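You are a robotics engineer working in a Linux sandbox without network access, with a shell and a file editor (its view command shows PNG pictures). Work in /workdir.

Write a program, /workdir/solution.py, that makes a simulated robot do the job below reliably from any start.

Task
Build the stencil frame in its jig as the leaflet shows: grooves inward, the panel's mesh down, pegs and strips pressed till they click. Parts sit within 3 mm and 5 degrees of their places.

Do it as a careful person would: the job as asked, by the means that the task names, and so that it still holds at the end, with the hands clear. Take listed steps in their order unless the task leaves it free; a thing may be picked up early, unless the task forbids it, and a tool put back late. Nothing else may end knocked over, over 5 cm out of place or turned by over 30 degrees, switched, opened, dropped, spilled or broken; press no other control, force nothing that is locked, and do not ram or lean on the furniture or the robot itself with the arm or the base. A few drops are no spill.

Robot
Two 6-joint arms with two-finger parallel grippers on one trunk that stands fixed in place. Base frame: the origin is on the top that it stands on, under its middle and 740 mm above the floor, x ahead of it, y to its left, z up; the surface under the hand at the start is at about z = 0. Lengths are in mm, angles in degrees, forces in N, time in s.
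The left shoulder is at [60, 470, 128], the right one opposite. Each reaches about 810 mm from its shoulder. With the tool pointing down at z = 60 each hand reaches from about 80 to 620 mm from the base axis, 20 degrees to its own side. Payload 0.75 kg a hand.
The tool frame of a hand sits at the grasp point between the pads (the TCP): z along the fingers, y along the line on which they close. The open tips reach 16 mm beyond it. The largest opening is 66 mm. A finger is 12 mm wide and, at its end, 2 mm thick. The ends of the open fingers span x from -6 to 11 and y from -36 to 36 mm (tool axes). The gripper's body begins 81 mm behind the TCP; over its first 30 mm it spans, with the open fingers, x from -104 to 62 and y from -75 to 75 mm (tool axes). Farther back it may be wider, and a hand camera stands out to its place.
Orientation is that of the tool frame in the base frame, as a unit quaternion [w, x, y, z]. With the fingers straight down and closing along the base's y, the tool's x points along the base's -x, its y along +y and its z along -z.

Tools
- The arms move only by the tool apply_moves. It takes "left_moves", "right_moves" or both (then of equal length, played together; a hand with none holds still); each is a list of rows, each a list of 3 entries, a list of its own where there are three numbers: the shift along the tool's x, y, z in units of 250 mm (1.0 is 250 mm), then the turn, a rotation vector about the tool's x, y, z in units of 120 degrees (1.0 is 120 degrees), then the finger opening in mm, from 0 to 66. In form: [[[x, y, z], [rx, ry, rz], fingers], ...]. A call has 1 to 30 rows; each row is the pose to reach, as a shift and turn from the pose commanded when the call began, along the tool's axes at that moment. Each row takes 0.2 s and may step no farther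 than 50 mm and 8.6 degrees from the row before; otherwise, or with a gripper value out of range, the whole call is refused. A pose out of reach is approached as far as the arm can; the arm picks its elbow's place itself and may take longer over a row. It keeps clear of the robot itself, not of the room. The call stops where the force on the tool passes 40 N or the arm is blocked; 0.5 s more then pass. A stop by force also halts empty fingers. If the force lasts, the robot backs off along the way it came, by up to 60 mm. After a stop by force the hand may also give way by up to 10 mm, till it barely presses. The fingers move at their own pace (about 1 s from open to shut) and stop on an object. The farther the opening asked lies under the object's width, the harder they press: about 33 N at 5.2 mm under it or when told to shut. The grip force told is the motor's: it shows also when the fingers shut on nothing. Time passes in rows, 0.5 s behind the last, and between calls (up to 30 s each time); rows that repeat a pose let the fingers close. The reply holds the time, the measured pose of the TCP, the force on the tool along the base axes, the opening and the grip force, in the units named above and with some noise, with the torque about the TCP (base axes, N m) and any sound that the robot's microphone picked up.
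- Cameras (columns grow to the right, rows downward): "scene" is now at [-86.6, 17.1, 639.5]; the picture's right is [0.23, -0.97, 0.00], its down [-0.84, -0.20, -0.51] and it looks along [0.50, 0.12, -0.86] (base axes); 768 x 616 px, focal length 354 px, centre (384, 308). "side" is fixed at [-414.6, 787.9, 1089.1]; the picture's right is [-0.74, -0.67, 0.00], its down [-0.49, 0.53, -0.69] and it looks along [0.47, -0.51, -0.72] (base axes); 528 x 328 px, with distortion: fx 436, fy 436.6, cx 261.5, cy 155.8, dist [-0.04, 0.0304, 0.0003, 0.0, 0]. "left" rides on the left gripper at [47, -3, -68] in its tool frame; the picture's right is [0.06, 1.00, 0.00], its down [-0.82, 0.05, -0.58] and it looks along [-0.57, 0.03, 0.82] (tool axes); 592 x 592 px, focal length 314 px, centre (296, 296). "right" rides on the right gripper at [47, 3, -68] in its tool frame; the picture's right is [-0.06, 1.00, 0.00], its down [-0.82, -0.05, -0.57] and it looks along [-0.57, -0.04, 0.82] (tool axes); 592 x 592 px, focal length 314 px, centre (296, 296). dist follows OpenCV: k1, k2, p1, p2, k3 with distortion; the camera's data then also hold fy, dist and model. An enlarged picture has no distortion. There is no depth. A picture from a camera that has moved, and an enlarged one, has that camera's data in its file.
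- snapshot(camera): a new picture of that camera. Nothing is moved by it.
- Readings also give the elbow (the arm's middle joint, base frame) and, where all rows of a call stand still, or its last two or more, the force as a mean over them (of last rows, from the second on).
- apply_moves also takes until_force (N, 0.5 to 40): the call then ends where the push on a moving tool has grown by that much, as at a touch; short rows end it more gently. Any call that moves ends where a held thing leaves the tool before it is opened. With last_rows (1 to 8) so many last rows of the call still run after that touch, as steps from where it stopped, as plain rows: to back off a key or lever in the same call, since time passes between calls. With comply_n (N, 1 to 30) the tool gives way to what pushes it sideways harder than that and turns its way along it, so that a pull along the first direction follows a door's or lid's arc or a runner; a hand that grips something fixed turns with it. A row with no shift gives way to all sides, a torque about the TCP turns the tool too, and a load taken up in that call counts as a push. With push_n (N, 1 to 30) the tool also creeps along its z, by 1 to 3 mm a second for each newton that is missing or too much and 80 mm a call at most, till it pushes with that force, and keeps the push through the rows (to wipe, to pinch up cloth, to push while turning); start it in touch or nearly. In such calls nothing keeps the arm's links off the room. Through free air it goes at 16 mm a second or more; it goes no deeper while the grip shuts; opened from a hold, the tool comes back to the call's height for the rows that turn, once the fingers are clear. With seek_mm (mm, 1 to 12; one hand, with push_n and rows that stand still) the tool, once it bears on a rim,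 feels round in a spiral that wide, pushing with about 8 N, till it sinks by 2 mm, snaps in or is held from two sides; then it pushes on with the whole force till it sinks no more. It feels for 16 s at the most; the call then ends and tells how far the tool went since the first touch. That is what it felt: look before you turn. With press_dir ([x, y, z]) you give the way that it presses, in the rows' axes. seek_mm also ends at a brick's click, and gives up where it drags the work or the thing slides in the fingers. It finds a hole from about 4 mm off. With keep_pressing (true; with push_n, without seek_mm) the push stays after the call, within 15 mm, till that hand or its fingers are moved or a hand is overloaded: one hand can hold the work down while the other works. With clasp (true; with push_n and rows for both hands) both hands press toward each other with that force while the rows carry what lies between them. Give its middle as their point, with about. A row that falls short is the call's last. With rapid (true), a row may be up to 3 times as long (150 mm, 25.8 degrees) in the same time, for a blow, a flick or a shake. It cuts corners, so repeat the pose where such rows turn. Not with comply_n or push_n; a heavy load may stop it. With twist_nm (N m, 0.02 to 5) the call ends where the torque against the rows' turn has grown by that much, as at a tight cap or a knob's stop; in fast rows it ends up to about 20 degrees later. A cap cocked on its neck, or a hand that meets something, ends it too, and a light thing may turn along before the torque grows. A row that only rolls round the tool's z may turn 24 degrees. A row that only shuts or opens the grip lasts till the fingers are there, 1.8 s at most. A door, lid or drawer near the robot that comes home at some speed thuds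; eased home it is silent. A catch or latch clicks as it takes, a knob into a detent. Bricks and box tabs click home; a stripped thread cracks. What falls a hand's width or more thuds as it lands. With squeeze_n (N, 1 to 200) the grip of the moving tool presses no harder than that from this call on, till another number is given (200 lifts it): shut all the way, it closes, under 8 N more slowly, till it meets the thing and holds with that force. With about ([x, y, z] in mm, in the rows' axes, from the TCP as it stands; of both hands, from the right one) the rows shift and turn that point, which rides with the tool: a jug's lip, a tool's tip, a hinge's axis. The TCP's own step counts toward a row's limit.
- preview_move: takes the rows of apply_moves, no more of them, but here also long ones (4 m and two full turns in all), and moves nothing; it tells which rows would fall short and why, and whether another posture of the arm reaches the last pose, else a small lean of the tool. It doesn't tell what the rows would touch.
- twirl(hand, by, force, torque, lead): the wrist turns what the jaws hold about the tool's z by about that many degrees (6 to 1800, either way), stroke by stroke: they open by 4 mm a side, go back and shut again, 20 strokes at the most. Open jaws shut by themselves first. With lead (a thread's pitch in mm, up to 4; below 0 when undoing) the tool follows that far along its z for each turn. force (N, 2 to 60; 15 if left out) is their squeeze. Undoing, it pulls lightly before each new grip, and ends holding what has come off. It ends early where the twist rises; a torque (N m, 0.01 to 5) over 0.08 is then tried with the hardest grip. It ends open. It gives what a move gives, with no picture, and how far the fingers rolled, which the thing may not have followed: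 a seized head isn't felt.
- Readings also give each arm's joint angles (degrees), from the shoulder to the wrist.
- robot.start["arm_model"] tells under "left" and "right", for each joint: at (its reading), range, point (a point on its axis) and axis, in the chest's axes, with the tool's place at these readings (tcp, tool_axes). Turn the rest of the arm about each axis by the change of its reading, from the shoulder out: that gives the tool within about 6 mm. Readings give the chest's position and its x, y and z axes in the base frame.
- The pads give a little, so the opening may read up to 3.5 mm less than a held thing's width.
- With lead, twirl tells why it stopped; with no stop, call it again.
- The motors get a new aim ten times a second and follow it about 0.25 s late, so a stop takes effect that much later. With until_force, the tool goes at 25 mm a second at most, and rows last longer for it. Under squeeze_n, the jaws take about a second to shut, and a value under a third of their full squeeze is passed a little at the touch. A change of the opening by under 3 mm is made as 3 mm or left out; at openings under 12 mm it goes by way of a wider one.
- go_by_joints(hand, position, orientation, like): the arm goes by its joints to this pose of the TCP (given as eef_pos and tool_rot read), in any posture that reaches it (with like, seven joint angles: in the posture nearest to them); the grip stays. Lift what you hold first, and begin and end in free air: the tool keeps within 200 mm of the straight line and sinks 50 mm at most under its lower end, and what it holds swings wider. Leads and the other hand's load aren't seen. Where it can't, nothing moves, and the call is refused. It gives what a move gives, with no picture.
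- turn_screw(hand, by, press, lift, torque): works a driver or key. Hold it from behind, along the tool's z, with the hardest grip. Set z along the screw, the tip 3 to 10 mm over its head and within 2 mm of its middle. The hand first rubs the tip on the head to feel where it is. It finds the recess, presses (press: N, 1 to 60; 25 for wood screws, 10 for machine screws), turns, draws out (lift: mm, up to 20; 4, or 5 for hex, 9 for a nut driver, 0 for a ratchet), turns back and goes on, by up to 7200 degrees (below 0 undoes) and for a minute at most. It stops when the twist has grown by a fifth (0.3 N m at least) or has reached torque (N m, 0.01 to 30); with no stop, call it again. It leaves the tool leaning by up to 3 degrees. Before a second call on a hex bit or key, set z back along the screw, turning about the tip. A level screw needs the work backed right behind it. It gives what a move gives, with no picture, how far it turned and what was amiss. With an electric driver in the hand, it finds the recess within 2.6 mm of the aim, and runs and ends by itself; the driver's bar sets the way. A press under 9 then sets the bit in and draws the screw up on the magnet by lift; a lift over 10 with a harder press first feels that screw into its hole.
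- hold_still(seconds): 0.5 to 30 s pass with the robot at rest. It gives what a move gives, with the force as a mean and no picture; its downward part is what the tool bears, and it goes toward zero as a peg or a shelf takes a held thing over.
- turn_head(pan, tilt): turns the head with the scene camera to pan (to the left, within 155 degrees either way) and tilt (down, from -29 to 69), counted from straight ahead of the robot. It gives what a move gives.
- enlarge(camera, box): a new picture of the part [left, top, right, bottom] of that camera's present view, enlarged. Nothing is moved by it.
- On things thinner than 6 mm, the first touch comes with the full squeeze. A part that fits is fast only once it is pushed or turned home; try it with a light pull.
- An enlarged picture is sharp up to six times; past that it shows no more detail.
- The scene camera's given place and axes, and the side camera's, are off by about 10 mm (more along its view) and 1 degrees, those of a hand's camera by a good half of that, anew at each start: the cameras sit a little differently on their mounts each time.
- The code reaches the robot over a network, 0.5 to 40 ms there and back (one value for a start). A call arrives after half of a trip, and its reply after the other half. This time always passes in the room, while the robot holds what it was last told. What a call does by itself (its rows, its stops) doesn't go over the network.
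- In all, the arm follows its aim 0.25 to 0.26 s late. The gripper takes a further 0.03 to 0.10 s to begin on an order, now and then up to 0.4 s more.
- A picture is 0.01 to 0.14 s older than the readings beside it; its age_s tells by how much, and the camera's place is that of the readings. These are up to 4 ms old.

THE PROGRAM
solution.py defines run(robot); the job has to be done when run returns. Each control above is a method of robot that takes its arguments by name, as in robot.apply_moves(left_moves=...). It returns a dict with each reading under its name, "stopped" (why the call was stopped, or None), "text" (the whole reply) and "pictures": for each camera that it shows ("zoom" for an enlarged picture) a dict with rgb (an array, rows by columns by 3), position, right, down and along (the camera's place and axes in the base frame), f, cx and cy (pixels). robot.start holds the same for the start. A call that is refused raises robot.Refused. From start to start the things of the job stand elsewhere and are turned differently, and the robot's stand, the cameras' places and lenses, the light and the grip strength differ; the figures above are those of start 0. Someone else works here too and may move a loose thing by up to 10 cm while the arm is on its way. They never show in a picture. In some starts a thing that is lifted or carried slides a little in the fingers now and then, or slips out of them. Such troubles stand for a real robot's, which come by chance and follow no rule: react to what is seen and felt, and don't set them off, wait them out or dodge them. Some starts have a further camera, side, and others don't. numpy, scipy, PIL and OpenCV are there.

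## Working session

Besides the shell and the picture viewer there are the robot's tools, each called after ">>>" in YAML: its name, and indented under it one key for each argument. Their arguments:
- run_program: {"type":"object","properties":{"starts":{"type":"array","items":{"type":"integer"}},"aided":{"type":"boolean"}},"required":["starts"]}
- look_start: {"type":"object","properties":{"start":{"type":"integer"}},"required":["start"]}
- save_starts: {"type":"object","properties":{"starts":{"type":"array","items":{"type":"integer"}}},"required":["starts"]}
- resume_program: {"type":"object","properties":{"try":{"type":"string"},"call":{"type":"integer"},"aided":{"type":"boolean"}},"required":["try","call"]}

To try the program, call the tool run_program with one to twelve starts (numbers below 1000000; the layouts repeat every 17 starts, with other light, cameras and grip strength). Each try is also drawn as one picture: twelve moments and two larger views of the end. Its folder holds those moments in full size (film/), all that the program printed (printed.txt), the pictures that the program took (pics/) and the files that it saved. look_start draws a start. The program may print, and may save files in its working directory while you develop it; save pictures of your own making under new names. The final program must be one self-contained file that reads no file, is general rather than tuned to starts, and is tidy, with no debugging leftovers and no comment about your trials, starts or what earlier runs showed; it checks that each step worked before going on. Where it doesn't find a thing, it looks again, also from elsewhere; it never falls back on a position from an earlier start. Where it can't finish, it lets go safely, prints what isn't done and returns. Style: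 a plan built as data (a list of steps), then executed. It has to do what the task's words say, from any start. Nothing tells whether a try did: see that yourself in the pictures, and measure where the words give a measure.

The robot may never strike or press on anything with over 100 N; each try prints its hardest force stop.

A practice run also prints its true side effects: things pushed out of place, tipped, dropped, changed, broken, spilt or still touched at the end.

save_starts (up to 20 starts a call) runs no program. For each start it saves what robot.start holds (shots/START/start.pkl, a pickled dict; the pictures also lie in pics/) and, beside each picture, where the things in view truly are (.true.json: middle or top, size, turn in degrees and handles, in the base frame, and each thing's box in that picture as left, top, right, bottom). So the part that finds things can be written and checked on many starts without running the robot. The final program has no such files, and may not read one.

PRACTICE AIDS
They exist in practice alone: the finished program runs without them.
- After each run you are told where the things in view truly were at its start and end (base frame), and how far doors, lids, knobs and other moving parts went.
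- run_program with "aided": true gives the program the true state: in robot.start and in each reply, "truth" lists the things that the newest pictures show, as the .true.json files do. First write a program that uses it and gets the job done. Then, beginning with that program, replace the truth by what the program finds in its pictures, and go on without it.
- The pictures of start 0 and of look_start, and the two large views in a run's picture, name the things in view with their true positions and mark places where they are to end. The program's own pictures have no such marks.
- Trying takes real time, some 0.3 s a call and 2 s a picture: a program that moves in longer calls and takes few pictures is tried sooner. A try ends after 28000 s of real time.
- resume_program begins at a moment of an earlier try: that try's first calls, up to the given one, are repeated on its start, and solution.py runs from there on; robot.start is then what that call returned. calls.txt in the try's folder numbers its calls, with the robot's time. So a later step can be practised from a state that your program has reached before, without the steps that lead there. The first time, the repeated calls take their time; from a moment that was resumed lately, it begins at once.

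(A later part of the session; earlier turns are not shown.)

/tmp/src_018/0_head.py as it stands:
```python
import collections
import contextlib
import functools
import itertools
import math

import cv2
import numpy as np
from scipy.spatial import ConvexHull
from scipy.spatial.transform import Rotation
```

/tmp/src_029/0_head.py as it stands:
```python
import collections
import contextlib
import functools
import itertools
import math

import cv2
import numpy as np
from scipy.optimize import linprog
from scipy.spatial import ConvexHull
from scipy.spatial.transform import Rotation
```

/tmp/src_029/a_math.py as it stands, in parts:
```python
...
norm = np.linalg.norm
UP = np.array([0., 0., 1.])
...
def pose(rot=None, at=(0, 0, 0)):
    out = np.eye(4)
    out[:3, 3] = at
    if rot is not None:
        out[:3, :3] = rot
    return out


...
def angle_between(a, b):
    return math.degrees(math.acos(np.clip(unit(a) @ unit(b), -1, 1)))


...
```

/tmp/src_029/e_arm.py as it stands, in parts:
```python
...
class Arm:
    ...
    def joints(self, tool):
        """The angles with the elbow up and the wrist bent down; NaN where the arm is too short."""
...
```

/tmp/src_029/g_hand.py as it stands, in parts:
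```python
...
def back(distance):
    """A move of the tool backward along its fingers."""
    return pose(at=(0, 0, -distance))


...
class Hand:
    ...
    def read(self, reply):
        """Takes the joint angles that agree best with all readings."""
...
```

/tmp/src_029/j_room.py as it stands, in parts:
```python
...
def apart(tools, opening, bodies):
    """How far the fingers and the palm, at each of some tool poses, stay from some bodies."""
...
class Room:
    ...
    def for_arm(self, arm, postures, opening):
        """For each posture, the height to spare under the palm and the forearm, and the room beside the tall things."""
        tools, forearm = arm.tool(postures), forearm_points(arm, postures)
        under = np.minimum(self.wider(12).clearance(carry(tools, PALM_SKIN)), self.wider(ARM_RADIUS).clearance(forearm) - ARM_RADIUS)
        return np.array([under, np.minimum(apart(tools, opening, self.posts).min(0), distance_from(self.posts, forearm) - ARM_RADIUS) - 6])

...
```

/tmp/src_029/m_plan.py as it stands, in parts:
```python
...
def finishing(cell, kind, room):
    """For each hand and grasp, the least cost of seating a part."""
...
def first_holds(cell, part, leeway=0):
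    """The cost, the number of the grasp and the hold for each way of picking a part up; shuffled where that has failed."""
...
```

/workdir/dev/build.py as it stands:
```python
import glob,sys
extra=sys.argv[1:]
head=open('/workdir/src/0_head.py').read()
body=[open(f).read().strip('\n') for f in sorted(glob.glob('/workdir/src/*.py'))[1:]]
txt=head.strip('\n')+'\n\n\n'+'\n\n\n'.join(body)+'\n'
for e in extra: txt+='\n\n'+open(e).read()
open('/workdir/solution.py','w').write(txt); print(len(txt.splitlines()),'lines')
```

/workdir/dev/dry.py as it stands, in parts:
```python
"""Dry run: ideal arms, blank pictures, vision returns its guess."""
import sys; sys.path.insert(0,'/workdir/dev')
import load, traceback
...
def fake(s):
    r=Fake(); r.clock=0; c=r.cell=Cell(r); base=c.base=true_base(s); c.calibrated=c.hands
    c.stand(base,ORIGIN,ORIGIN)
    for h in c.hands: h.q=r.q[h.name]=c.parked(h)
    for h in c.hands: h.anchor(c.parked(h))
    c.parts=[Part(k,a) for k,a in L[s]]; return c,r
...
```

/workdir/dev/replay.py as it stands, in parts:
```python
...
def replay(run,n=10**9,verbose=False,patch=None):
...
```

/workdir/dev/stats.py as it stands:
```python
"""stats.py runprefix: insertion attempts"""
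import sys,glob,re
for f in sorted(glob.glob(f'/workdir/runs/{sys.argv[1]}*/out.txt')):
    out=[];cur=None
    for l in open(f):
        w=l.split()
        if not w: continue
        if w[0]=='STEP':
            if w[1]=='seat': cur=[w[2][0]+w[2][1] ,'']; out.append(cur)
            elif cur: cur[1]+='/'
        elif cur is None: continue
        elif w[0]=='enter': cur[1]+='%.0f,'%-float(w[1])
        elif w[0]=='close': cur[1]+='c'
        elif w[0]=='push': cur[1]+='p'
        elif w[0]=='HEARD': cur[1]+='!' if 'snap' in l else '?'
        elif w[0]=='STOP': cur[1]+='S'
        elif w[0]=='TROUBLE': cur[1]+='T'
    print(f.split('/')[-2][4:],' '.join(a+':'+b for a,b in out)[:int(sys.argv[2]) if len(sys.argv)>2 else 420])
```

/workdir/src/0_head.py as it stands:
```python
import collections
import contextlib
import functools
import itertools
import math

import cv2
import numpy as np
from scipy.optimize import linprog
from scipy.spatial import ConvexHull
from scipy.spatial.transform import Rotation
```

```bash
cd /workdir && cat dev/__pycache__/calls*.pyc >/dev/null; cat > dev/calls.py <<'E'
import pickle
def calls(run):
    f=open(f'/workdir/runs/{run}/calls.pkl','rb'); out=[]
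    while True:
        try: out.append(pickle.load(f))
        except Exception: return out
E
cat > /tmp/t1.py <<'E'
import sys,resource,glob,time; sys.path.insert(0,'/workdir/dev')
from replay import *
def patch(G):
    say=G['say']
    exec(compile(open('/workdir/src/d_fit.py').read(),'d_fit','exec'),G)
G,F=replay('029_start142',13,verbose=True,patch=patch)
print(resource.getrusage(0).ru_maxrss>>10, time.process_time())
E
OMP_NUM_THREADS=1 python3 /tmp/t1.py | cut -c1-900; sed -n 2,3p runs/029_start142/out.txt | cut -c1-900
OMP_NUM_THREADS=1 python3 dev/dry.py -f -v 6 | grep "pick\|TROUB\|built" | cut -c1-200
```

```text
STEP find the jig and the parts 0 0
    bars []
  survey 0 [('long bar', [-297, -268, 10], 0.87), ('long bar', [-365, -71, 18], 0.73), ('short bar', [295, 78, 19], 0.74), ('short bar', [307, 211, 15], 0.65), ('panel', [-332, 133, 19], 0.74), ('strip', [235, 19, 20], 0.89), ('strip', [230, -232, 8], 0.89), ('strip', [375, -95, 16], 0.78), ('strip', [468, -170, 8], 0.73), ('strip', [257, -95, 16], 0.55), ('strip', [408, -44, 17], 0.58), ('peg', [186, -44, 17], 0.75), ('peg', [374, -177, 15], 0.72), ('peg', [303, -161, 18], 0.56), ('peg', [145, -226, 7], 0.41)]
STEP calibrate the left arm 12 0
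444 6.590563932
    bars []
  survey 0 [('long bar', [-297, -268, 10], 0.87), ('long bar', [-365, -71, 18], 0.73), ('short bar', [295, 78, 19], 0.74), ('short bar', [307, 211, 15], 0.65), ('panel', [-332, 133, 19], 0.74), ('strip', [235, 19, 20], 0.89), ('strip', [230, -232, 8], 0.89), ('strip', [375, -95, 16], 0.78), ('strip', [468, -170, 8], 0.73), ('strip', [257, -95, 16], 0.55), ('strip', [408, -44, 17], 0.58), ('peg', [186, -44, 17], 0.75), ('peg', [374, -177, 15], 0.72), ('peg', [303, -161, 18], 0.56), ('peg', [145, -226, 7], 0.41)]
  pick long bar [-365.1   -70.95   18.44] tilt 0.5 cost 3.83 [('left', 34.0, 48.0, 15)]
  pick long bar [-297.03 -267.6     8.79] tilt 0.49 cost 9.87 [('left', 34.0, 48.0, 0), ('right', 34.0, 46.0, 39)]
  pick short bar [295.34  78.37  18.5 ] tilt 0.23 cost 2.8 [('right', 34.0, 48.0, 0)]
  pick short bar [306.59 211.38  14.88] tilt 4.27 cost 4.73 [('right', 34.0, 48.0, 4)]
  pick peg [185.81 -44.04  17.58] tilt 90.09 cost 7.3 [('right', 7.8, 21.8, 0), ('left', 18.0, 30.0, 71)]
  pick peg [ 144.87 -226.38    7.58] tilt 73.11 cost 9.25 [('right', 18.0, 32.0, 13)]
  pick peg [ 304.03 -160.3    17.49] tilt 91.57 cost 11.92 [('right', 12.0, 22.0, 15), ('left', 18.0, 30.0, 37)]
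  pick peg [ 373.94 -176.55   14.67] tilt 179.67 cost 16.76 [('right', 7.8, 21.8, 30), ('left', 18.0, 30.0, 72)]
  pick panel [-332.27  133.44   17.64] tilt 0.05 cost 5.09 [('left', 10.5, 24.5, 15)]
  pick strip [235.04  18.94  20.07] tilt 0.61 cost 2.8 [('right', 23.0, 37.0, 1)]
  pick strip [ 467.02 -170.62    8.99] tilt 0.48 cost 3.44 [('right', 23.0, 37.0, 15)]
  pick strip [407.57 -44.32  17.16] tilt 31.37 cost 6.95 [('right', 23.0, 37.0, 11)]
  pick strip [256.12 -95.57  16.16] tilt 29.28 cost 9.58 [('right', 23.0, 30.0, 19)]
  pick strip [375.03 -94.39  16.15] tilt 40.93 cost 14.14 [('right', 23.0, 30.0, 36)]
  pick strip [ 229.66 -232.17    8.15] tilt 2.22 cost 17.59 [('right', 23.0, 37.0, 35)]cat: 'dev/__pycache__/calls*.pyc': No such file or directory
```

```bash
cd /workdir && cat > /tmp/t2.py <<'E'
import sys; sys.argv=['x','-f']; sys.path.insert(0,'/workdir/dev')
from dry import *
c,r=fake(6)
part=min(c.parts,key=lambda p:norm(p.pose[:2,3]-(230,-232)))
c.parts=[p for p in c.parts if p is part]
room=c.room(part)
H=sorted(first_holds(c,part),key=lambda x:x[0])
fin=finishing(c,'strip',room) 
for cost,i,h in H[:25]:
    t=h.at@h.grip; q=h.hand.arm.joints(t[None])
    print(round(cost,1),h.hand.name,h.width,h.opening,room.for_arm(h.hand.arm,q,h.width+14).ravel(),room.for_arm(h.hand.arm,h.hand.arm.joints((t@back(55))[None]),h.width+14)[1],[round(room.for_arm(h.hand.arm,h.hand.arm.joints((t@back(d))[None]),h.width+14)[1,0],1) for d in (5,10,20,30)],apart(t[None],37,room.posts).ravel(),round(angle_between(t[:3,2],-UP)))
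print(len(H))
E
sed -n 60,100p dev/dry.py; OMP_NUM_THREADS=1 python3 /tmp/t2.py; cat src/h_survey.py | sed -n 1,60p
```

```text
def close_on(hand,part,hold): hand.robot.width[hand.name]=hold.width; _close(hand,part,hold)
G['close_on']=close_on
if __name__=='__main__':
  for s in [int(a) for a in sys.argv[1:] if a[0]!='-'] or range(17):
    c,r=fake(s); t0=time.time()
    if '-d' in sys.argv:
        _bring=G.setdefault('_bring',G['bring']); seen=set()
        def flaky(cell,part):
            if id(part) not in seen: seen.add(id(part)); raise Trouble('test')
            _bring(cell,part)
        G['bring']=flaky
    plan=build_plan(c); execute(c,plan); print([p.name for p in plan if not p.done()],end=' ')
    print(s,'calls',r.n,'rows',r.rows,'pics',r.pics,'cpu',round(time.time()-t0),flush=True)
15.5 right 23.0 37.0 [20.18 14.18] [34.41] [np.float64(16.0), np.float64(17.8), np.float64(21.5), np.float64(25.3)] [20.18 27.9 ] 35
15.5 right 23.0 37.0 [20.18 14.18] [34.41] [np.float64(16.0), np.float64(17.8), np.float64(21.5), np.float64(25.3)] [20.18 27.9 ] 35
15.6 right 23.0 37.0 [30.32 13.4 ] [35.9] [np.float64(15.4), np.float64(17.5), np.float64(21.6), np.float64(25.7)] [19.4  28.13] 34
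15.6 right 23.0 37.0 [30.32 13.4 ] [35.9] [np.float64(15.4), np.float64(17.5), np.float64(21.6), np.float64(25.7)] [19.4  28.13] 34
15.6 right 23.0 37.0 [40.24 13.4 ] [35.9] [np.float64(15.4), np.float64(17.5), np.float64(21.6), np.float64(25.7)] [19.4  29.08] 34
15.6 right 23.0 37.0 [40.24 13.4 ] [35.9] [np.float64(15.4), np.float64(17.5), np.float64(21.6), np.float64(25.7)] [19.4  29.08] 34
15.6 right 23.0 37.0 [17.36 14.23] [34.34] [np.float64(16.0), np.float64(17.8), np.float64(21.6), np.float64(25.2)] [20.23 28.86] 35
15.6 right 23.0 37.0 [17.36 14.23] [34.34] [np.float64(16.0), np.float64(17.8), np.float64(21.6), np.float64(25.2)] [20.23 28.86] 35
16.1 right 23.0 37.0 [38.34 12.82] [35.32] [np.float64(14.9), np.float64(16.9), np.float64(21.0), np.float64(25.1)] [18.82 27.17] 34
16.1 right 23.0 37.0 [38.34 12.82] [35.32] [np.float64(14.9), np.float64(16.9), np.float64(21.0), np.float64(25.1)] [18.82 27.17] 34
16.1 right 23.0 37.0 [28.42 12.82] [35.32] [np.float64(14.9), np.float64(16.9), np.float64(21.0), np.float64(25.1)] [18.82 26.22] 34
16.1 right 23.0 37.0 [28.42 12.82] [35.32] [np.float64(14.9), np.float64(16.9), np.float64(21.0), np.float64(25.1)] [18.82 26.22] 34
16.2 right 23.0 37.0 [18.28 13.58] [33.81] [np.float64(15.4), np.float64(17.2), np.float64(20.9), np.float64(24.5)] [19.58 26.  ] 35
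16.2 right 23.0 37.0 [18.28 13.58] [33.81] [np.float64(15.4), np.float64(17.2), np.float64(20.9), np.float64(24.5)] [19.58 26.  ] 35
16.3 right 23.0 37.0 [15.46 13.63] [33.74] [np.float64(15.4), np.float64(17.2), np.float64(21.0), np.float64(24.6)] [19.63 26.95] 35
16.3 right 23.0 37.0 [15.46 13.63] [33.74] [np.float64(15.4), np.float64(17.2), np.float64(21.0), np.float64(24.6)] [19.63 26.95] 35
16.6 right 23.0 37.0 [18.08 13.85] [37.43] [np.float64(16.0), np.float64(18.1), np.float64(22.4), np.float64(26.7)] [19.85 22.88] 48
16.6 right 23.0 37.0 [18.08 13.85] [37.43] [np.float64(16.0), np.float64(18.1), np.float64(22.4), np.float64(26.7)] [19.85 22.88] 48
17.6 right 23.0 33.0 [16.17 13.27] [36.85] [np.float64(15.4), np.float64(17.6), np.float64(21.8), np.float64(26.1)] [19.27 20.98] 48
17.6 right 23.0 33.0 [16.17 13.27] [36.85] [np.float64(15.4), np.float64(17.6), np.float64(21.8), np.float64(26.1)] [19.27 20.98] 48
18.1 right 23.0 37.0 [17.38 12.03] [32.14] [np.float64(13.8), np.float64(15.6), np.float64(19.4), np.float64(23.1)] [18.03 26.93] 35
18.1 right 23.0 37.0 [17.38 12.03] [32.14] [np.float64(13.8), np.float64(15.6), np.float64(19.4), np.float64(23.1)] [18.03 26.93] 35
18.9 right 23.0 37.0 [10.41 11.98] [32.24] [np.float64(13.8), np.float64(15.7), np.float64(19.3), np.float64(23.1)] [17.98 27.85] 35
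18.9 right 23.0 37.0 [10.41 11.98] [32.24] [np.float64(13.8), np.float64(15.7), np.float64(19.3), np.float64(23.1)] [17.98 27.85] 35
21.2 right 23.0 37.0 [15.47 11.43] [31.54] [np.float64(13.2), np.float64(15.0), np.float64(18.8), np.float64(22.4)] [17.43 26.47] 35
196
# ---------------------------------------------------------------- finding the station

def stitched(tiles):
    """One picture out of enlarged parts of the same view."""
    f = tiles[0]['f']
    starts = [-np.array([t['cx'], t['cy']]) * f / t['f'] for t in tiles]
    low = np.floor(np.min(starts, 0))
    size = np.ceil(np.max([s + np.array(t['rgb'].shape[1::-1]) * f / t['f'] for s, t in zip(starts, tiles)], 0) - low)
    rgb = np.zeros((int(size[1]), int(size[0]), 3), np.uint8)
    for start, tile in zip(starts, tiles):
        scale = f / tile['f']
        shift = start - low + (scale - 1) / 2
        warp = np.array([[scale, 0, shift[0]], [0, scale, shift[1]]])
        cv2.warpAffine(tile['rgb'], warp, rgb.shape[1::-1], rgb, cv2.INTER_LINEAR, cv2.BORDER_TRANSPARENT)
    axes = {key: np.mean([t[key] for t in tiles], 0) for key in ('position', 'right', 'down', 'along')}
    return dict(axes, rgb=rgb, f=f, cx=-low[0], cy=-low[1])


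def blobs(mask, least):
    """The pixels, as columns and rows, of each patch of a mask that has at least so many."""
    count, labels, stats, _ = cv2.connectedComponentsWithStats(mask.astype(np.uint8))
    for i in range(1, count):
        x, y, w, h, area = stats[i]
        if area >= least:
            yield np.argwhere(labels[y:y + h, x:x + w] == i)[:, ::-1] + (x, y)


def fit_camera(view, marks, others, reach, sigma=(20, 20, 20, 3, 3, 3)):
    """The camera's pose, its covariance and the traces, from the edges of some bodies that others may hide."""
    def layout(x):
        eye = inverse(nudged(view.camera, x))
        around = [(shape, eye @ at, 1.5) for shape, at in others if shape is not BOARD] + view.hiding
        seen = [(shape, eye @ at, 0.5) for shape, at in marks]
        return [(view, *mark[:2], around + [m for m in seen if m is not mark and m[0] is not BOARD]) for mark in seen]
    x, covariance, traces = solve(layout, sigma, reach)
    return nudged(view.camera, x), covariance, traces


def slid(view, marks, others):
    """How some bodies have slid over the table since a fixed camera was placed among them, as far as that can be seen."""
    fixed, fits = view.camera, []
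    for x, y, yaw in itertools.product((0, 25, -25), (0, 25, -25), (0, 7, -7)):
        view.camera = pose(rot_z(yaw), (x, y, 0)) @ fixed
        for reach in (14, 3):
            view.camera, _, traces = fit_camera(view, marks, others, reach, (30, 30, 0.01, 0.01, 0.01, 4))
        fits.append((support(traces, 1.0), fixed @ inverse(view.camera)))
        if fits[-1][0] > 0.6:
            break
    view.camera, (score, move) = fixed, max(fits, key=lambda fit: fit[0])
    say('    slid', len(fits), score, gap(ORIGIN, move)[[0, 1, 5]])
    return move if score > 0.3 and norm(carry(move, JIG.box) - JIG.box, axis=1).max() > 0.8 else ORIGIN


def aimed(view):
    """The view's camera, moved so that the jig's corners fall on the yellow in its picture."""
    tops = CORNERS.skin(6)[CORNERS.skin(6)[:, 2] > 31]
    yellow = cv2.GaussianBlur(np.maximum(view.evidence('yellow'), 0), (0, 0), 3)
    yellow = cv2.copyMakeBorder(yellow, 1, 1, 1, 1, cv2.BORDER_CONSTANT)
    shifts, tried = np.array(list(itertools.product(range(-75, 76, 3), repeat=2))), []
    for roll, ahead in itertools.product(range(-9, 10, 2), (-24, -8, 8, 24)):
```

```bash
cd /workdir && python3 dev/build.py exp/log.py
```

```text
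2806 lines
```

>>> run_program:
  starts: [144,145,146,147,148,149,150,151,152,153,154,155]
  aided: true

```text
start 144: the simulator could not run this start; take another

start 145: the program ran to its end; ended at 1523 s after 790 calls; force stops 0; side effects: none; picture: runs/030_start145/film.png
truly, at the start (base frame, mm): long frame bar middle [235.0, 380.0, 19.0], turned -90.0 degrees; short frame bar middle [448.0, -215.0, 19.0], turned -90.0 degrees; long frame bar middle [299.0, 380.0, 19.0], turned -90.0 degrees; short frame bar middle [554.0, -246.0, 15.0], turned 98.0 degrees; stencil panel middle [445.0, 440.0, 19.0], turned 97.0 degrees; corner peg middle [226.0, -79.0, 18.0], turned -80.0 degrees; corner peg middle [396.0, -95.0, 18.0], turned -117.0 degrees; corner peg middle [328.0, -352.0, 18.0], turned 44.0 degrees; corner peg middle [229.0, -328.0, 18.0], turned -82.0 degrees; locking strip middle [157.0, -145.0, 9.0], turned 72.0 degrees; locking strip middle [142.0, -242.0, 9.0], turned -138.0 degrees; locking strip middle [148.0, -350.0, 9.0], turned 153.0 degrees; locking strip middle [307.0, -201.0, 17.0], turned 7.0 degrees; locking strip middle [399.0, -209.0, 20.0], turned -98.0 degrees; locking strip middle [252.0, -389.0, 8.0], turned -146.0 degrees; frame jig middle [370.0, 80.0, 21.0], turned -90.0 degrees
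truly, at the end (base frame, mm): long frame bar middle [451.0, 79.0, 33.0], turned 90.0 degrees; short frame bar middle [368.0, -34.0, 33.0], turned 0.0 degrees; long frame bar middle [286.0, 79.0, 33.0], turned -90.0 degrees; short frame bar middle [368.0, 192.0, 33.0], turned 180.0 degrees; stencil panel middle [369.0, 79.0, 33.0], turned -90.0 degrees; corner peg middle [286.0, -34.0, 40.0], turned -159.0 degrees; corner peg middle [451.0, 192.0, 40.0], turned 103.0 degrees; corner peg middle [451.0, -34.0, 40.0], turned -116.0 degrees; corner peg middle [286.0, 192.0, 41.0], turned 100.0 degrees; locking strip middle [368.0, -29.0, 44.0], turned -180.0 degrees; locking strip middle [291.0, 34.0, 44.0], turned -90.0 degrees; locking strip middle [446.0, 34.0, 44.0], turned 90.0 degrees; locking strip middle [368.0, 187.0, 44.0], turned 0.0 degrees; locking strip middle [446.0, 124.0, 44.0], turned -90.0 degrees; locking strip middle [291.0, 124.0, 44.0], turned 90.0 degrees
seat strip 3: the strip has slipped in the fingers
seat strip 5: the strip has slipped in the fingers
The frame is built.

start 146: the simulator could not run this start; take another

start 147: the program ran to its end; ended at 1306 s after 672 calls; force stops 0; side effects: none; picture: runs/030_start147/film.png
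truly, at the start (base frame, mm): long frame bar middle [222.0, 404.0, 19.0], turned -90.0 degrees; short frame bar middle [448.0, -215.0, 19.0], turned -90.0 degrees; long frame bar middle [299.0, 380.0, 19.0], turned -90.0 degrees; short frame bar middle [510.0, -215.0, 19.0], turned -90.0 degrees; stencil panel middle [490.0, 461.0, 19.0], turned 152.0 degrees; corner peg middle [175.0, -105.0, 9.0], turned -3.0 degrees; corner peg middle [190.0, -340.0, 9.0], turned 105.0 degrees; corner peg middle [178.0, -282.0, 9.0], turned 173.0 degrees; corner peg middle [226.0, -381.0, 8.0], turned -46.0 degrees; locking strip middle [149.0, -114.0, 9.0], turned -58.0 degrees; locking strip middle [341.0, -216.0, 18.0], turned -180.0 degrees; locking strip middle [315.0, -103.0, 17.0], turned 8.0 degrees; locking strip middle [289.0, -389.0, 9.0], turned 146.0 degrees; locking strip middle [580.0, -182.0, 9.0], turned 126.0 degrees; locking strip middle [396.0, -347.0, 18.0], turned 89.0 degrees; frame jig middle [370.0, 80.0, 21.0], turned -90.0 degrees
truly, at the end (base frame, mm): long frame bar middle [452.0, 80.0, 33.0], turned 90.0 degrees; short frame bar middle [369.0, -33.0, 33.0], turned 0.0 degrees; long frame bar middle [286.0, 80.0, 33.0], turned -90.0 degrees; short frame bar middle [369.0, 194.0, 33.0], turned -180.0 degrees; stencil panel middle [369.0, 80.0, 33.0], turned 90.0 degrees; corner peg middle [286.0, 193.0, 40.0], turned -70.0 degrees; corner peg middle [452.0, -33.0, 40.0], turned -85.0 degrees; corner peg middle [452.0, 193.0, 40.0], turned -108.0 degrees; corner peg middle [286.0, -33.0, 40.0], turned -145.0 degrees; locking strip middle [447.0, 125.0, 44.0], turned -90.0 degrees; locking strip middle [291.0, 125.0, 44.0], turned 91.0 degrees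; locking strip middle [370.0, 189.0, 44.0], turned 0.0 degrees; locking strip middle [291.0, 35.0, 44.0], turned -90.0 degrees; locking strip middle [447.0, 35.0, 44.0], turned 90.0 degrees; locking strip middle [369.0, -28.0, 44.0], turned 180.0 degrees
seat peg 2: a peg cannot be made out
The frame is built.

start 148: the program ran to its end; ended at 1545 s after 773 calls; force stops 0; side effects: none; picture: runs/030_start148/film.png
truly, at the start (base frame, mm): long frame bar middle [229.0, 452.0, 19.0], turned 100.0 degrees; short frame bar middle [448.0, -215.0, 19.0], turned -90.0 degrees; long frame bar middle [299.0, 380.0, 19.0], turned -90.0 degrees; short frame bar middle [510.0, -215.0, 19.0], turned -90.0 degrees; stencil panel middle [409.0, 460.0, 19.0], turned -89.0 degrees; corner peg middle [184.0, -104.0, 15.0], turned -175.0 degrees; corner peg middle [554.0, -225.0, 9.0], turned 110.0 degrees; corner peg middle [170.0, -348.0, 8.0], turned -9.0 degrees; corner peg middle [346.0, -215.0, 18.0], turned -6.0 degrees; locking strip middle [295.0, -155.0, 21.0], turned -90.0 degrees; locking strip middle [223.0, -390.0, 8.0], turned -47.0 degrees; locking strip middle [365.0, -118.0, 18.0], turned 91.0 degrees; locking strip middle [165.0, -250.0, 9.0], turned -165.0 degrees; locking strip middle [313.0, -380.0, 8.0], turned 12.0 degrees; locking strip middle [578.0, -172.0, 9.0], turned -177.0 degrees; frame jig middle [370.0, 80.0, 21.0], turned -90.0 degrees
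truly, at the end (base frame, mm): long frame bar middle [453.0, 81.0, 33.0], turned 90.0 degrees; short frame bar middle [371.0, -32.0, 33.0], turned 0.0 degrees; long frame bar middle [287.0, 81.0, 33.0], turned -90.0 degrees; short frame bar middle [370.0, 195.0, 33.0], turned -180.0 degrees; stencil panel middle [370.0, 81.0, 33.0], turned 90.0 degrees; corner peg middle [453.0, 194.0, 40.0], turned 176.0 degrees; corner peg middle [286.0, 194.0, 41.0], turned 92.0 degrees; corner peg middle [287.0, -32.0, 40.0], turned -144.0 degrees; corner peg middle [453.0, -32.0, 40.0], turned -81.0 degrees; locking strip middle [371.0, -27.0, 44.0], turned -180.0 degrees; locking strip middle [448.0, 126.0, 44.0], turned -90.0 degrees; locking strip middle [292.0, 126.0, 44.0], turned -90.0 degrees; locking strip middle [292.0, 36.0, 44.0], turned -90.0 degrees; locking strip middle [370.0, 190.0, 44.0], turned -1.0 degrees; locking strip middle [448.0, 36.0, 44.0], turned -90.0 degrees
The frame is built.

start 149: the program ran to its end; ended at 1445 s after 718 calls; force stops 0; side effects: none; picture: runs/030_start149/film.png
truly, at the start (base frame, mm): long frame bar middle [235.0, 480.0, 19.0], turned -90.0 degrees; short frame bar middle [448.0, -115.0, 19.0], turned -90.0 degrees; long frame bar middle [299.0, 480.0, 19.0], turned -90.0 degrees; short frame bar middle [510.0, -115.0, 19.0], turned -90.0 degrees; stencil panel middle [539.0, 493.0, 19.0], turned 168.0 degrees; corner peg middle [150.0, -11.0, 9.0], turned 45.0 degrees; corner peg middle [188.0, -97.0, 9.0], turned -176.0 degrees; corner peg middle [394.0, -282.0, 8.0], turned -125.0 degrees; corner peg middle [570.0, -133.0, 15.0], turned -20.0 degrees; locking strip middle [295.0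, -55.0, 21.0], turned -90.0 degrees; locking strip middle [138.0, -156.0, 9.0], turned 44.0 degrees; locking strip middle [194.0, -174.0, 8.0], turned 96.0 degrees; locking strip middle [157.0, -250.0, 9.0], turned -177.0 degrees; locking strip middle [321.0, -286.0, 8.0], turned 151.0 degrees; locking strip middle [389.0, -175.0, 21.0], turned -90.0 degrees; frame jig middle [370.0, 180.0, 21.0], turned -90.0 degrees
truly, at the end (base frame, mm): long frame bar middle [287.0, 179.0, 33.0], turned -90.0 degrees; short frame bar middle [371.0, 66.0, 33.0], turned 0.0 degrees; long frame bar middle [454.0, 179.0, 33.0], turned 90.0 degrees; short frame bar middle [371.0, 292.0, 33.0], turned -180.0 degrees; stencil panel middle [372.0, 178.0, 33.0], turned 90.0 degrees; corner peg middle [287.0, 66.0, 41.0], turned 49.0 degrees; corner peg middle [454.0, 292.0, 41.0], turned 97.0 degrees; corner peg middle [287.0, 292.0, 41.0], turned 11.0 degrees; corner peg middle [454.0, 66.0, 41.0], turned -116.0 degrees; locking strip middle [449.0, 134.0, 44.0], turned -90.0 degrees; locking strip middle [292.0, 134.0, 44.0], turned 90.0 degrees; locking strip middle [292.0, 224.0, 44.0], turned 90.0 degrees; locking strip middle [371.0, 71.0, 44.0], turned -180.0 degrees; locking strip middle [371.0, 287.0, 44.0], turned 0.0 degrees; locking strip middle [449.0, 224.0, 44.0], turned -90.0 degrees
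The frame is built.

start 150: the program ran to its end; ended at 1576 s after 783 calls; force stops 0; side effects: none; picture: runs/030_start150/film.png
truly, at the start (base frame, mm): long frame bar middle [117.0, 273.0, 10.0], turned 73.0 degrees; short frame bar middle [455.0, -294.0, 19.0], turned -93.0 degrees; long frame bar middle [299.0, 280.0, 19.0], turned -90.0 degrees; short frame bar middle [577.0, -346.0, 15.0], turned 52.0 degrees; stencil panel middle [460.0, 367.0, 19.0], turned 111.0 degrees; corner peg middle [169.0, -246.0, 9.0], turned -115.0 degrees; corner peg middle [388.0, -463.0, 12.0], turned -179.0 degrees; corner peg middle [192.0, -437.0, 15.0], turned -33.0 degrees; corner peg middle [277.0, -431.0, 18.0], turned 119.0 degrees; locking strip middle [264.0, -231.0, 18.0], turned -83.0 degrees; locking strip middle [142.0, -337.0, 9.0], turned 71.0 degrees; locking strip middle [288.0, -323.0, 17.0], turned -148.0 degrees; locking strip middle [255.0, -491.0, 9.0], turned 109.0 degrees; locking strip middle [389.0, -255.0, 21.0], turned -90.0 degrees; locking strip middle [389.0, -375.0, 21.0], turned -90.0 degrees; frame jig middle [370.0, -20.0, 21.0], turned -90.0 degrees
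truly, at the end (base frame, mm): long frame bar middle [452.0, -19.0, 33.0], turned 91.0 degrees; short frame bar middle [371.0, -132.0, 33.0], turned 0.0 degrees; long frame bar middle [287.0, -19.0, 33.0], turned -90.0 degrees; short frame bar middle [368.0, 94.0, 33.0], turned -180.0 degrees; stencil panel middle [369.0, -20.0, 33.0], turned -89.0 degrees; corner peg middle [451.0, 94.0, 40.0], turned -75.0 degrees; corner peg middle [288.0, -132.0, 40.0], turned -64.0 degrees; corner peg middle [454.0, -132.0, 40.0], turned -103.0 degrees; corner peg middle [286.0, 94.0, 40.0], turned 80.0 degrees; locking strip middle [368.0, 89.0, 44.0], turned 180.0 degrees; locking strip middle [448.0, -64.0, 44.0], turned -89.0 degrees; locking strip middle [447.0, 26.0, 44.0], turned -89.0 degrees; locking strip middle [291.0, 26.0, 44.0], turned 91.0 degrees; locking strip middle [371.0, -127.0, 44.0], turned 0.0 degrees; locking strip middle [292.0, -64.0, 44.0], turned 91.0 degrees
The frame is built.

start 151: the program ran to its end; ended at 1544 s after 814 calls; force stops 0; side effects: none; picture: runs/030_start151/film.png
truly, at the start (base frame, mm): long frame bar middle [174.0, 241.0, 16.0], turned -71.0 degrees; short frame bar middle [448.0, -415.0, 19.0], turned -90.0 degrees; long frame bar middle [299.0, 180.0, 19.0], turned -90.0 degrees; short frame bar middle [510.0, -415.0, 19.0], turned -90.0 degrees; stencil panel middle [487.0, 229.0, 19.0], turned 47.0 degrees; corner peg middle [142.0, -291.0, 9.0], turned 134.0 degrees; corner peg middle [551.0, -399.0, 9.0], turned 4.0 degrees; corner peg middle [374.0, -415.0, 18.0], turned -86.0 degrees; corner peg middle [267.0, -523.0, 18.0], turned -178.0 degrees; locking strip middle [295.0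, -355.0, 21.0], turned -90.0 degrees; locking strip middle [373.0, -558.0, 18.0], turned -155.0 degrees; locking strip middle [576.0, -459.0, 9.0], turned -2.0 degrees; locking strip middle [249.0, -595.0, 8.0], turned -78.0 degrees; locking strip middle [376.0, -320.0, 20.0], turned 62.0 degrees; locking strip middle [369.0, -475.0, 17.0], turned 87.0 degrees; frame parts board middle [370.0, -120.0, 12.0], turned -90.0 degrees
truly, at the end (base frame, mm): long frame bar middle [286.0, -121.0, 33.0], turned -90.0 degrees; short frame bar middle [369.0, -7.0, 33.0], turned 180.0 degrees; long frame bar middle [451.0, -121.0, 33.0], turned 90.0 degrees; short frame bar middle [368.0, -234.0, 33.0], turned 0.0 degrees; stencil panel middle [369.0, -121.0, 33.0], turned -90.0 degrees; corner peg middle [451.0, -234.0, 41.0], turned -90.0 degrees; corner peg middle [286.0, -234.0, 40.0], turned -1.0 degrees; corner peg middle [286.0, -8.0, 41.0], turned 101.0 degrees; corner peg middle [451.0, -8.0, 41.0], turned -22.0 degrees; locking strip middle [446.0, -166.0, 44.0], turned -90.0 degrees; locking strip middle [291.0, -76.0, 44.0], turned -90.0 degrees; locking strip middle [291.0, -166.0, 44.0], turned -90.0 degrees; locking strip middle [446.0, -76.0, 44.0], turned -90.0 degrees; locking strip middle [368.0, -229.0, 44.0], turned 0.0 degrees; locking strip middle [369.0, -12.0, 44.0], turned -180.0 degrees
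seat peg 4: the left arm cannot reach there
The frame is built.

start 152: the program ran to its end; ended at 1477 s after 739 calls; force stops 0; side effects: none; picture: runs/030_start152/film.png
truly, at the start (base frame, mm): long frame bar middle [141.0, 209.0, 16.0], turned -24.0 degrees; short frame bar middle [448.0, -415.0, 19.0], turned -90.0 degrees; long frame bar middle [299.0, 180.0, 19.0], turned -90.0 degrees; short frame bar middle [516.0, -462.0, 19.0], turned -86.0 degrees; stencil panel middle [468.0, 251.0, 19.0], turned 30.0 degrees; corner peg middle [210.0, -296.0, 18.0], turned -13.0 degrees; corner peg middle [368.0, -472.0, 18.0], turned 175.0 degrees; corner peg middle [187.0, -338.0, 9.0], turned -84.0 degrees; corner peg middle [276.0, -454.0, 18.0], turned 175.0 degrees; locking strip middle [295.0, -355.0, 21.0], turned -90.0 degrees; locking strip middle [308.0, -520.0, 17.0], turned -3.0 degrees; locking strip middle [306.0, -591.0, 8.0], turned 36.0 degrees; locking strip middle [426.0, -558.0, 18.0], turned 152.0 degrees; locking strip middle [357.0, -413.0, 21.0], turned -151.0 degrees; locking strip middle [594.0, -398.0, 9.0], turned 81.0 degrees; frame jig middle [370.0, -120.0, 21.0], turned -90.0 degrees
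truly, at the end (base frame, mm): long frame bar middle [452.0, -119.0, 33.0], turned 90.0 degrees; short frame bar middle [369.0, -233.0, 33.0], turned 0.0 degrees; long frame bar middle [286.0, -120.0, 33.0], turned -90.0 degrees; short frame bar middle [369.0, -7.0, 33.0], turned -180.0 degrees; stencil panel middle [369.0, -121.0, 33.0], turned 90.0 degrees; corner peg middle [286.0, -7.0, 40.0], turned 82.0 degrees; corner peg middle [287.0, -233.0, 40.0], turned -67.0 degrees; corner peg middle [452.0, -6.0, 40.0], turned -126.0 degrees; corner peg middle [452.0, -232.0, 40.0], turned -73.0 degrees; locking strip middle [447.0, -164.0, 44.0], turned -90.0 degrees; locking strip middle [369.0, -228.0, 44.0], turned 0.0 degrees; locking strip middle [369.0, -12.0, 44.0], turned -180.0 degrees; locking strip middle [291.0, -165.0, 44.0], turned 90.0 degrees; locking strip middle [291.0, -75.0, 44.0], turned -90.0 degrees; locking strip middle [447.0, -74.0, 44.0], turned 90.0 degrees
seat long bar 1: a long bar is no longer where it was
seat peg 4: a peg cannot be brought to its place
The frame is built.

start 153: the simulator could not run this start; take another

start 154: the program ran to its end; ended at 1494 s after 772 calls; force stops 2, the hardest at 48 N; side effects: none; picture: runs/030_start154/film.png
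truly, at the start (base frame, mm): long frame bar middle [239.0, 458.0, 19.0], turned -85.0 degrees; short frame bar middle [448.0, -215.0, 19.0], turned -90.0 degrees; long frame bar middle [299.0, 380.0, 19.0], turned -90.0 degrees; short frame bar middle [581.0, -223.0, 15.0], turned 22.0 degrees; stencil panel middle [518.0, 430.0, 19.0], turned 80.0 degrees; corner peg middle [269.0, -129.0, 18.0], turned -43.0 degrees; corner peg middle [192.0, -283.0, 9.0], turned 162.0 degrees; corner peg middle [363.0, -300.0, 18.0], turned -23.0 degrees; corner peg middle [166.0, -363.0, 9.0], turned -22.0 degrees; locking strip middle [134.0, -151.0, 9.0], turned -11.0 degrees; locking strip middle [295.0, -275.0, 21.0], turned -90.0 degrees; locking strip middle [365.0, -125.0, 18.0], turned -86.0 degrees; locking strip middle [305.0, -390.0, 8.0], turned 124.0 degrees; locking strip middle [392.0, -370.0, 15.0], turned 46.0 degrees; locking strip middle [168.0, -251.0, 9.0], turned -89.0 degrees; frame jig middle [370.0, 80.0, 21.0], turned -90.0 degrees
truly, at the end (base frame, mm): long frame bar middle [452.0, 79.0, 33.0], turned 90.0 degrees; short frame bar middle [369.0, -34.0, 33.0], turned 0.0 degrees; long frame bar middle [286.0, 79.0, 33.0], turned -90.0 degrees; short frame bar middle [369.0, 192.0, 33.0], turned -180.0 degrees; stencil panel middle [369.0, 79.0, 33.0], turned 90.0 degrees; corner peg middle [286.0, -34.0, 41.0], turned -121.0 degrees; corner peg middle [286.0, 192.0, 40.0], turned -171.0 degrees; corner peg middle [452.0, 192.0, 40.0], turned 97.0 degrees; corner peg middle [451.0, -34.0, 40.0], turned -93.0 degrees; locking strip middle [291.0, 34.0, 44.0], turned 90.0 degrees; locking strip middle [369.0, -29.0, 44.0], turned 180.0 degrees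; locking strip middle [447.0, 124.0, 44.0], turned 90.0 degrees; locking strip middle [369.0, 187.0, 44.0], turned 180.0 degrees; locking strip middle [447.0, 34.0, 44.0], turned -90.0 degrees; locking strip middle [291.0, 124.0, 44.0], turned 90.0 degrees
seat long bar 1: the fingers missed a long bar
The frame is built.

start 155: the program ran to its end; ended at 1540 s after 807 calls; force stops 0; side effects: none; picture: runs/030_start155/film.png
truly, at the start (base frame, mm): long frame bar middle [235.0, 380.0, 19.0], turned -90.0 degrees; short frame bar middle [448.0, -215.0, 19.0], turned -90.0 degrees; long frame bar middle [299.0, 380.0, 19.0], turned -90.0 degrees; short frame bar middle [598.0, -252.0, 10.0], turned -123.0 degrees; stencil panel middle [440.0, 380.0, 19.0], turned -90.0 degrees; corner peg middle [210.0, -134.0, 18.0], turned -85.0 degrees; corner peg middle [205.0, -340.0, 18.0], turned 59.0 degrees; corner peg middle [393.0, -100.0, 18.0], turned -49.0 degrees; corner peg middle [262.0, -234.0, 18.0], turned -77.0 degrees; locking strip middle [159.0, -167.0, 9.0], turned -62.0 degrees; locking strip middle [293.0, -391.0, 9.0], turned 7.0 degrees; locking strip middle [342.0, -155.0, 21.0], turned -90.0 degrees; locking strip middle [367.0, -228.0, 17.0], turned 7.0 degrees; locking strip middle [170.0, -252.0, 9.0], turned 130.0 degrees; locking strip middle [432.0, -396.0, 9.0], turned 12.0 degrees; frame jig middle [370.0, 80.0, 21.0], turned -90.0 degrees
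truly, at the end (base frame, mm): long frame bar middle [452.0, 79.0, 33.0], turned 90.0 degrees; short frame bar middle [368.0, -34.0, 33.0], turned 0.0 degrees; long frame bar middle [286.0, 79.0, 33.0], turned -90.0 degrees; short frame bar middle [370.0, 192.0, 33.0], turned -180.0 degrees; stencil panel middle [369.0, 79.0, 33.0], turned 90.0 degrees; corner peg middle [451.0, -34.0, 40.0], turned 141.0 degrees; corner peg middle [286.0, -34.0, 40.0], turned -160.0 degrees; corner peg middle [452.0, 192.0, 40.0], turned 94.0 degrees; corner peg middle [286.0, 192.0, 40.0], turned 94.0 degrees; locking strip middle [446.0, 34.0, 44.0], turned -90.0 degrees; locking strip middle [447.0, 124.0, 44.0], turned -90.0 degrees; locking strip middle [291.0, 124.0, 44.0], turned 90.0 degrees; locking strip middle [370.0, 187.0, 44.0], turned 1.0 degrees; locking strip middle [368.0, -29.0, 44.0], turned 0.0 degrees; locking strip middle [291.0, 34.0, 44.0], turned 90.0 degrees
seat peg 4: the peg has slipped in the fingers
The frame is built.
```

```bash
cd /workdir; ls -d runs/030_*; for s in 144 146 153; do [ -d runs/030_start$s ] && (ls runs/030_start$s | grep -v fit | tr '\n' ' '; tail -n 6 runs/030_start$s/out.txt | cut -c1-200); done; cat > dev/ends.py <<'E'
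"""ends.py PREFIX: last true place of the jig, the board and the panel in aided runs."""
import sys,glob; sys.path.insert(0,'/workdir/dev')
from calls import calls
for d in sorted(glob.glob(f'/workdir/runs/{sys.argv[1]}*')):
    run=d.split('/')[-1]; last={}
    try: C=calls(run)
    except Exception: continue
    for n,k,r in C:
        if isinstance(r,dict):
            for t in r.get('truth') or []:
                if any(w in t['name'] for w in ('jig','board','panel')): last[t['name']]=(t['centre'][:2],t['yaw'])
    print(run,last)
E
python3 dev/ends.py 029; python3 dev/ends.py 030; python3 dev/stats.py 030
```

```text
runs/030_start144
runs/030_start145
runs/030_start146
runs/030_start147
runs/030_start148
runs/030_start149
runs/030_start150
runs/030_start151
runs/030_start152
runs/030_start153
runs/030_start154
runs/030_start155
calls.pkl out.txt pics printed.txt solution.py STEP find the jig and the parts 0 0.0 109
    bars []
  survey 0 [('long bar', [-279, -160, 18], 0.82), ('long bar', [-300, -71, 18], 0.72), ('short bar', [285, 101, 19], 0.77), ('short bar', [375, 183, 16], 0.68), ('panel', [-383, 80, 19], 0.71), ('stri
STEP calibrate the left arm 12 4.8 418
calls.pkl out.txt pics printed.txt solution.py STEP find the jig and the parts 0 0.0 108
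    bars []
  survey 0 [('long bar', [-300, -135, 18], 0.84), ('long bar', [-300, -71, 19], 0.76), ('short bar', [295, 78, 19], 0.78), ('short bar', [336, 239, 10], 0.6), ('panel', [-383, 87, 19], 0.78), ('strip'
STEP calibrate the left arm 12 5.1 420
calls.pkl out.txt pics printed.txt solution.py STEP find the jig and the parts 0 0.0 108
    bars []
  survey 0 [('long bar', [-300, -71, 18], 0.75), ('long bar', [-387, -137, 18], 0.71), ('short bar', [295, 78, 19], 0.8), ('short bar', [295, 140, 19], 0.69), ('panel', [-356, 131, 19], 0.67), ('strip
STEP calibrate the left arm 12 5.3 420
029_start119 {'stencil panel': ([370.0, 80.0], 90.0), 'frame jig': ([370.0, 80.0], -90.0), 'frame parts board': ([370.0, 80.0], -90.0)}
029_start120 {'stencil panel': ([371.0, 81.0], 90.0), 'frame jig': ([370.0, 80.0], -90.0), 'frame parts board': ([370.0, 80.0], -90.0)}
029_start122 {'stencil panel': ([370.0, 30.0], 90.0), 'frame parts board': ([370.0, 30.0], -90.0), 'frame jig': ([370.0, 30.0], -90.0)}
029_start132 {'stencil panel': ([371.0, 179.0], 90.0), 'frame jig': ([370.0, 180.0], -90.0), 'frame parts board': ([370.0, 180.0], -90.0)}
029_start140 {'stencil panel': ([368.0, 30.0], -90.0), 'frame jig': ([370.0, 30.0], -90.0), 'frame parts board': ([370.0, 30.0], -90.0)}
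029_start141 {'stencil panel': ([369.0, 179.0], 90.0), 'frame jig': ([370.0, 180.0], -90.0), 'frame parts board': ([370.0, 180.0], -90.0)}
029_start142 {'stencil panel': ([370.0, -121.0], -90.0), 'frame jig': ([370.0, -120.0], -90.0), 'frame parts board': ([370.0, -120.0], -90.0)}
029_start143 {'stencil panel': ([370.0, 80.0], 90.0), 'frame jig': ([370.0, 80.0], -90.0), 'frame parts board': ([370.0, 80.0], -90.0)}
030_start144 {'stencil panel': ([450.0, 463.0], 131.0), 'frame jig': ([370.0, 80.0], -90.0)}
030_start145 {'stencil panel': ([369.0, 79.0], -90.0), 'frame jig': ([370.0, 80.0], -90.0), 'frame parts board': ([370.0, 80.0], -90.0)}
030_start146 {'stencil panel': ([457.0, 463.0], 96.0), 'frame jig': ([370.0, 80.0], -90.0), 'frame parts board': ([370.0, 80.0], -90.0)}
030_start147 {'stencil panel': ([369.0, 80.0], 90.0), 'frame jig': ([370.0, 80.0], -90.0), 'frame parts board': ([370.0, 80.0], -90.0)}
030_start148 {'stencil panel': ([370.0, 81.0], 90.0), 'frame jig': ([370.0, 80.0], -90.0), 'frame parts board': ([370.0, 80.0], -90.0)}
030_start149 {'stencil panel': ([372.0, 178.0], 90.0), 'frame jig': ([370.0, 180.0], -90.0), 'frame parts board': ([370.0, 180.0], -90.0)}
030_start150 {'stencil panel': ([369.0, -20.0], -89.0), 'frame jig': ([370.0, -20.0], -90.0), 'frame parts board': ([370.0, -20.0], -90.0)}
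030_start151 {'stencil panel': ([369.0, -121.0], -90.0), 'frame parts board': ([370.0, -120.0], -90.0), 'frame jig': ([370.0, -120.0], -90.0)}
030_start152 {'stencil panel': ([369.0, -121.0], 90.0), 'frame jig': ([370.0, -120.0], -90.0), 'frame parts board': ([370.0, -120.0], -90.0)}
030_start153 {'stencil panel': ([501.0, 436.0], -39.0), 'frame jig': ([370.0, 80.0], -90.0), 'frame parts board': ([370.0, 80.0], -90.0)}
030_start154 {'stencil panel': ([369.0, 79.0], 90.0), 'frame jig': ([370.0, 80.0], -90.0), 'frame parts board': ([370.0, 80.0], -90.0)}
030_start155 {'stencil panel': ([369.0, 79.0], 90.0), 'frame jig': ([370.0, 80.0], -90.0), 'frame parts board': ([370.0, 80.0], -90.0)}
start144 
start145 lo:c5, lo:c4, sh:c6, sh:cc7,3,5, pe:c3,pp/pp!p pe:c4,pp/pp!p pe:cc4,pp/pp!p pe:cc4,p/p!p pa:c5, st:c2,p/p!p st:c6,/!p st:cST st:cc6,/p!p st:cc5,/p!p st:cST st:cc1,pppp1,pp/p!p st:c2,p/p!p/
start146 
start147 lo:c4, lo:c5, sh:c4,3, sh:cc5, pe:cc5,pp/pp!p pe:T pe:cc4,pp/ppp!p pe:c4,pp/pp!p pe:cc5,pp/pp!p pa:c5, st:c2,!p st:c6,/pp!p st:c2,p/p!p st:c6,/p!p st:c5,/p!p st:c4,/p!p/
start148 lo:c5, lo:c8, sh:c2,3, sh:cc5, pe:cc4,pp/ppp!p pe:c4,p/p!p pe:cc4,pp/ppp!p pe:cc0,5,p/p!p pa:c6, st:c5,p/p!p st:c2,p/!p st:c2,p/p!p st:cc6,/p!p st:cccc5,p/p!p st:ccc1,p5,/p!p/
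start149 lo:c3, lo:c5, sh:c5, sh:cc6, pe:cc4,p/pp!p pe:cc4,p/p!p pe:cc5,pp/ppp!p pe:cc5,pp/ppp!p pa:c1,5, st:c3,p/p!p st:c7,/pp!p st:c3,p/p!p st:c-0,5,/pp!p st:c5,/pp!p st:cc4,p/pp!p/
start150 lo:c5, lo:ccc6, sh:c4, sh:cc8, pe:cc5,pp/ppp!p pe:cc5,p/ppp!p pe:cc4,p/pppp!p pe:cc4,p/ppp!p pa:c8,7, st:c4,!p st:c4,p/pp!p st:c3,p/pp!p st:c4,/!p st:ccc0,1,p3,p/!p st:cc3,p/pp!p/
start151 lo:c8, lo:c5, lo:c6, sh:c3,4, sh:c1,3, pe:cc5,p/p!p pe:cc5,p/p!p pe:c2,2,4,p/p!p pe:ccT pe:cc5,p/pp!p pa:c6,6, st:c5,p/pp!p st:c0,5,/p!p st:c4,p/p!p st:c2,pp/p!p st:c4,p/p!p st:cc8,/p!p/
start152 lo:T lo:c7, lo:c3, sh:c5,3,4,6, sh:c4, pe:cc4,p/p!p pe:cc5,p/pp!p pe:cc4,p/ppp!p pe:ccT pe:c5,pp/ppp!p pa:c3,7, st:c1,pppp6,/pp!p st:c4,p/p!p st:c4,p/p!p st:c7,/!p st:c5,/pp!p st:c6,/p!p/
start153 
start154 lo:cST lo:c5, lo:c3, sh:c5, sh:cc1,4, pe:c2,3,pp/pp!p pe:cc4,pp/pp!p pe:cc5,pp/pp!p pe:cc2,4,pp/ppp!p pa:c5, st:c4,p/p!p st:c6,/p!p st:c4,pS/!p st:cc1,p/p!p st:c3,p/!p st:cc4,p/pp!p/
start155 lo:c5, lo:c2,3, sh:c6, sh:cc4, pe:cc4,pp/ppp!p pe:c5,pp/pp!p pe:cc4,pp/pp!p pe:cST pe:cc4,p/pp!p pa:c5, st:cc6,/p!p st:cc-0,-3,6,/!p st:c6,/!p st:c4,p/p!p st:c5,/pp!p st:cc6,/pp!p/
```

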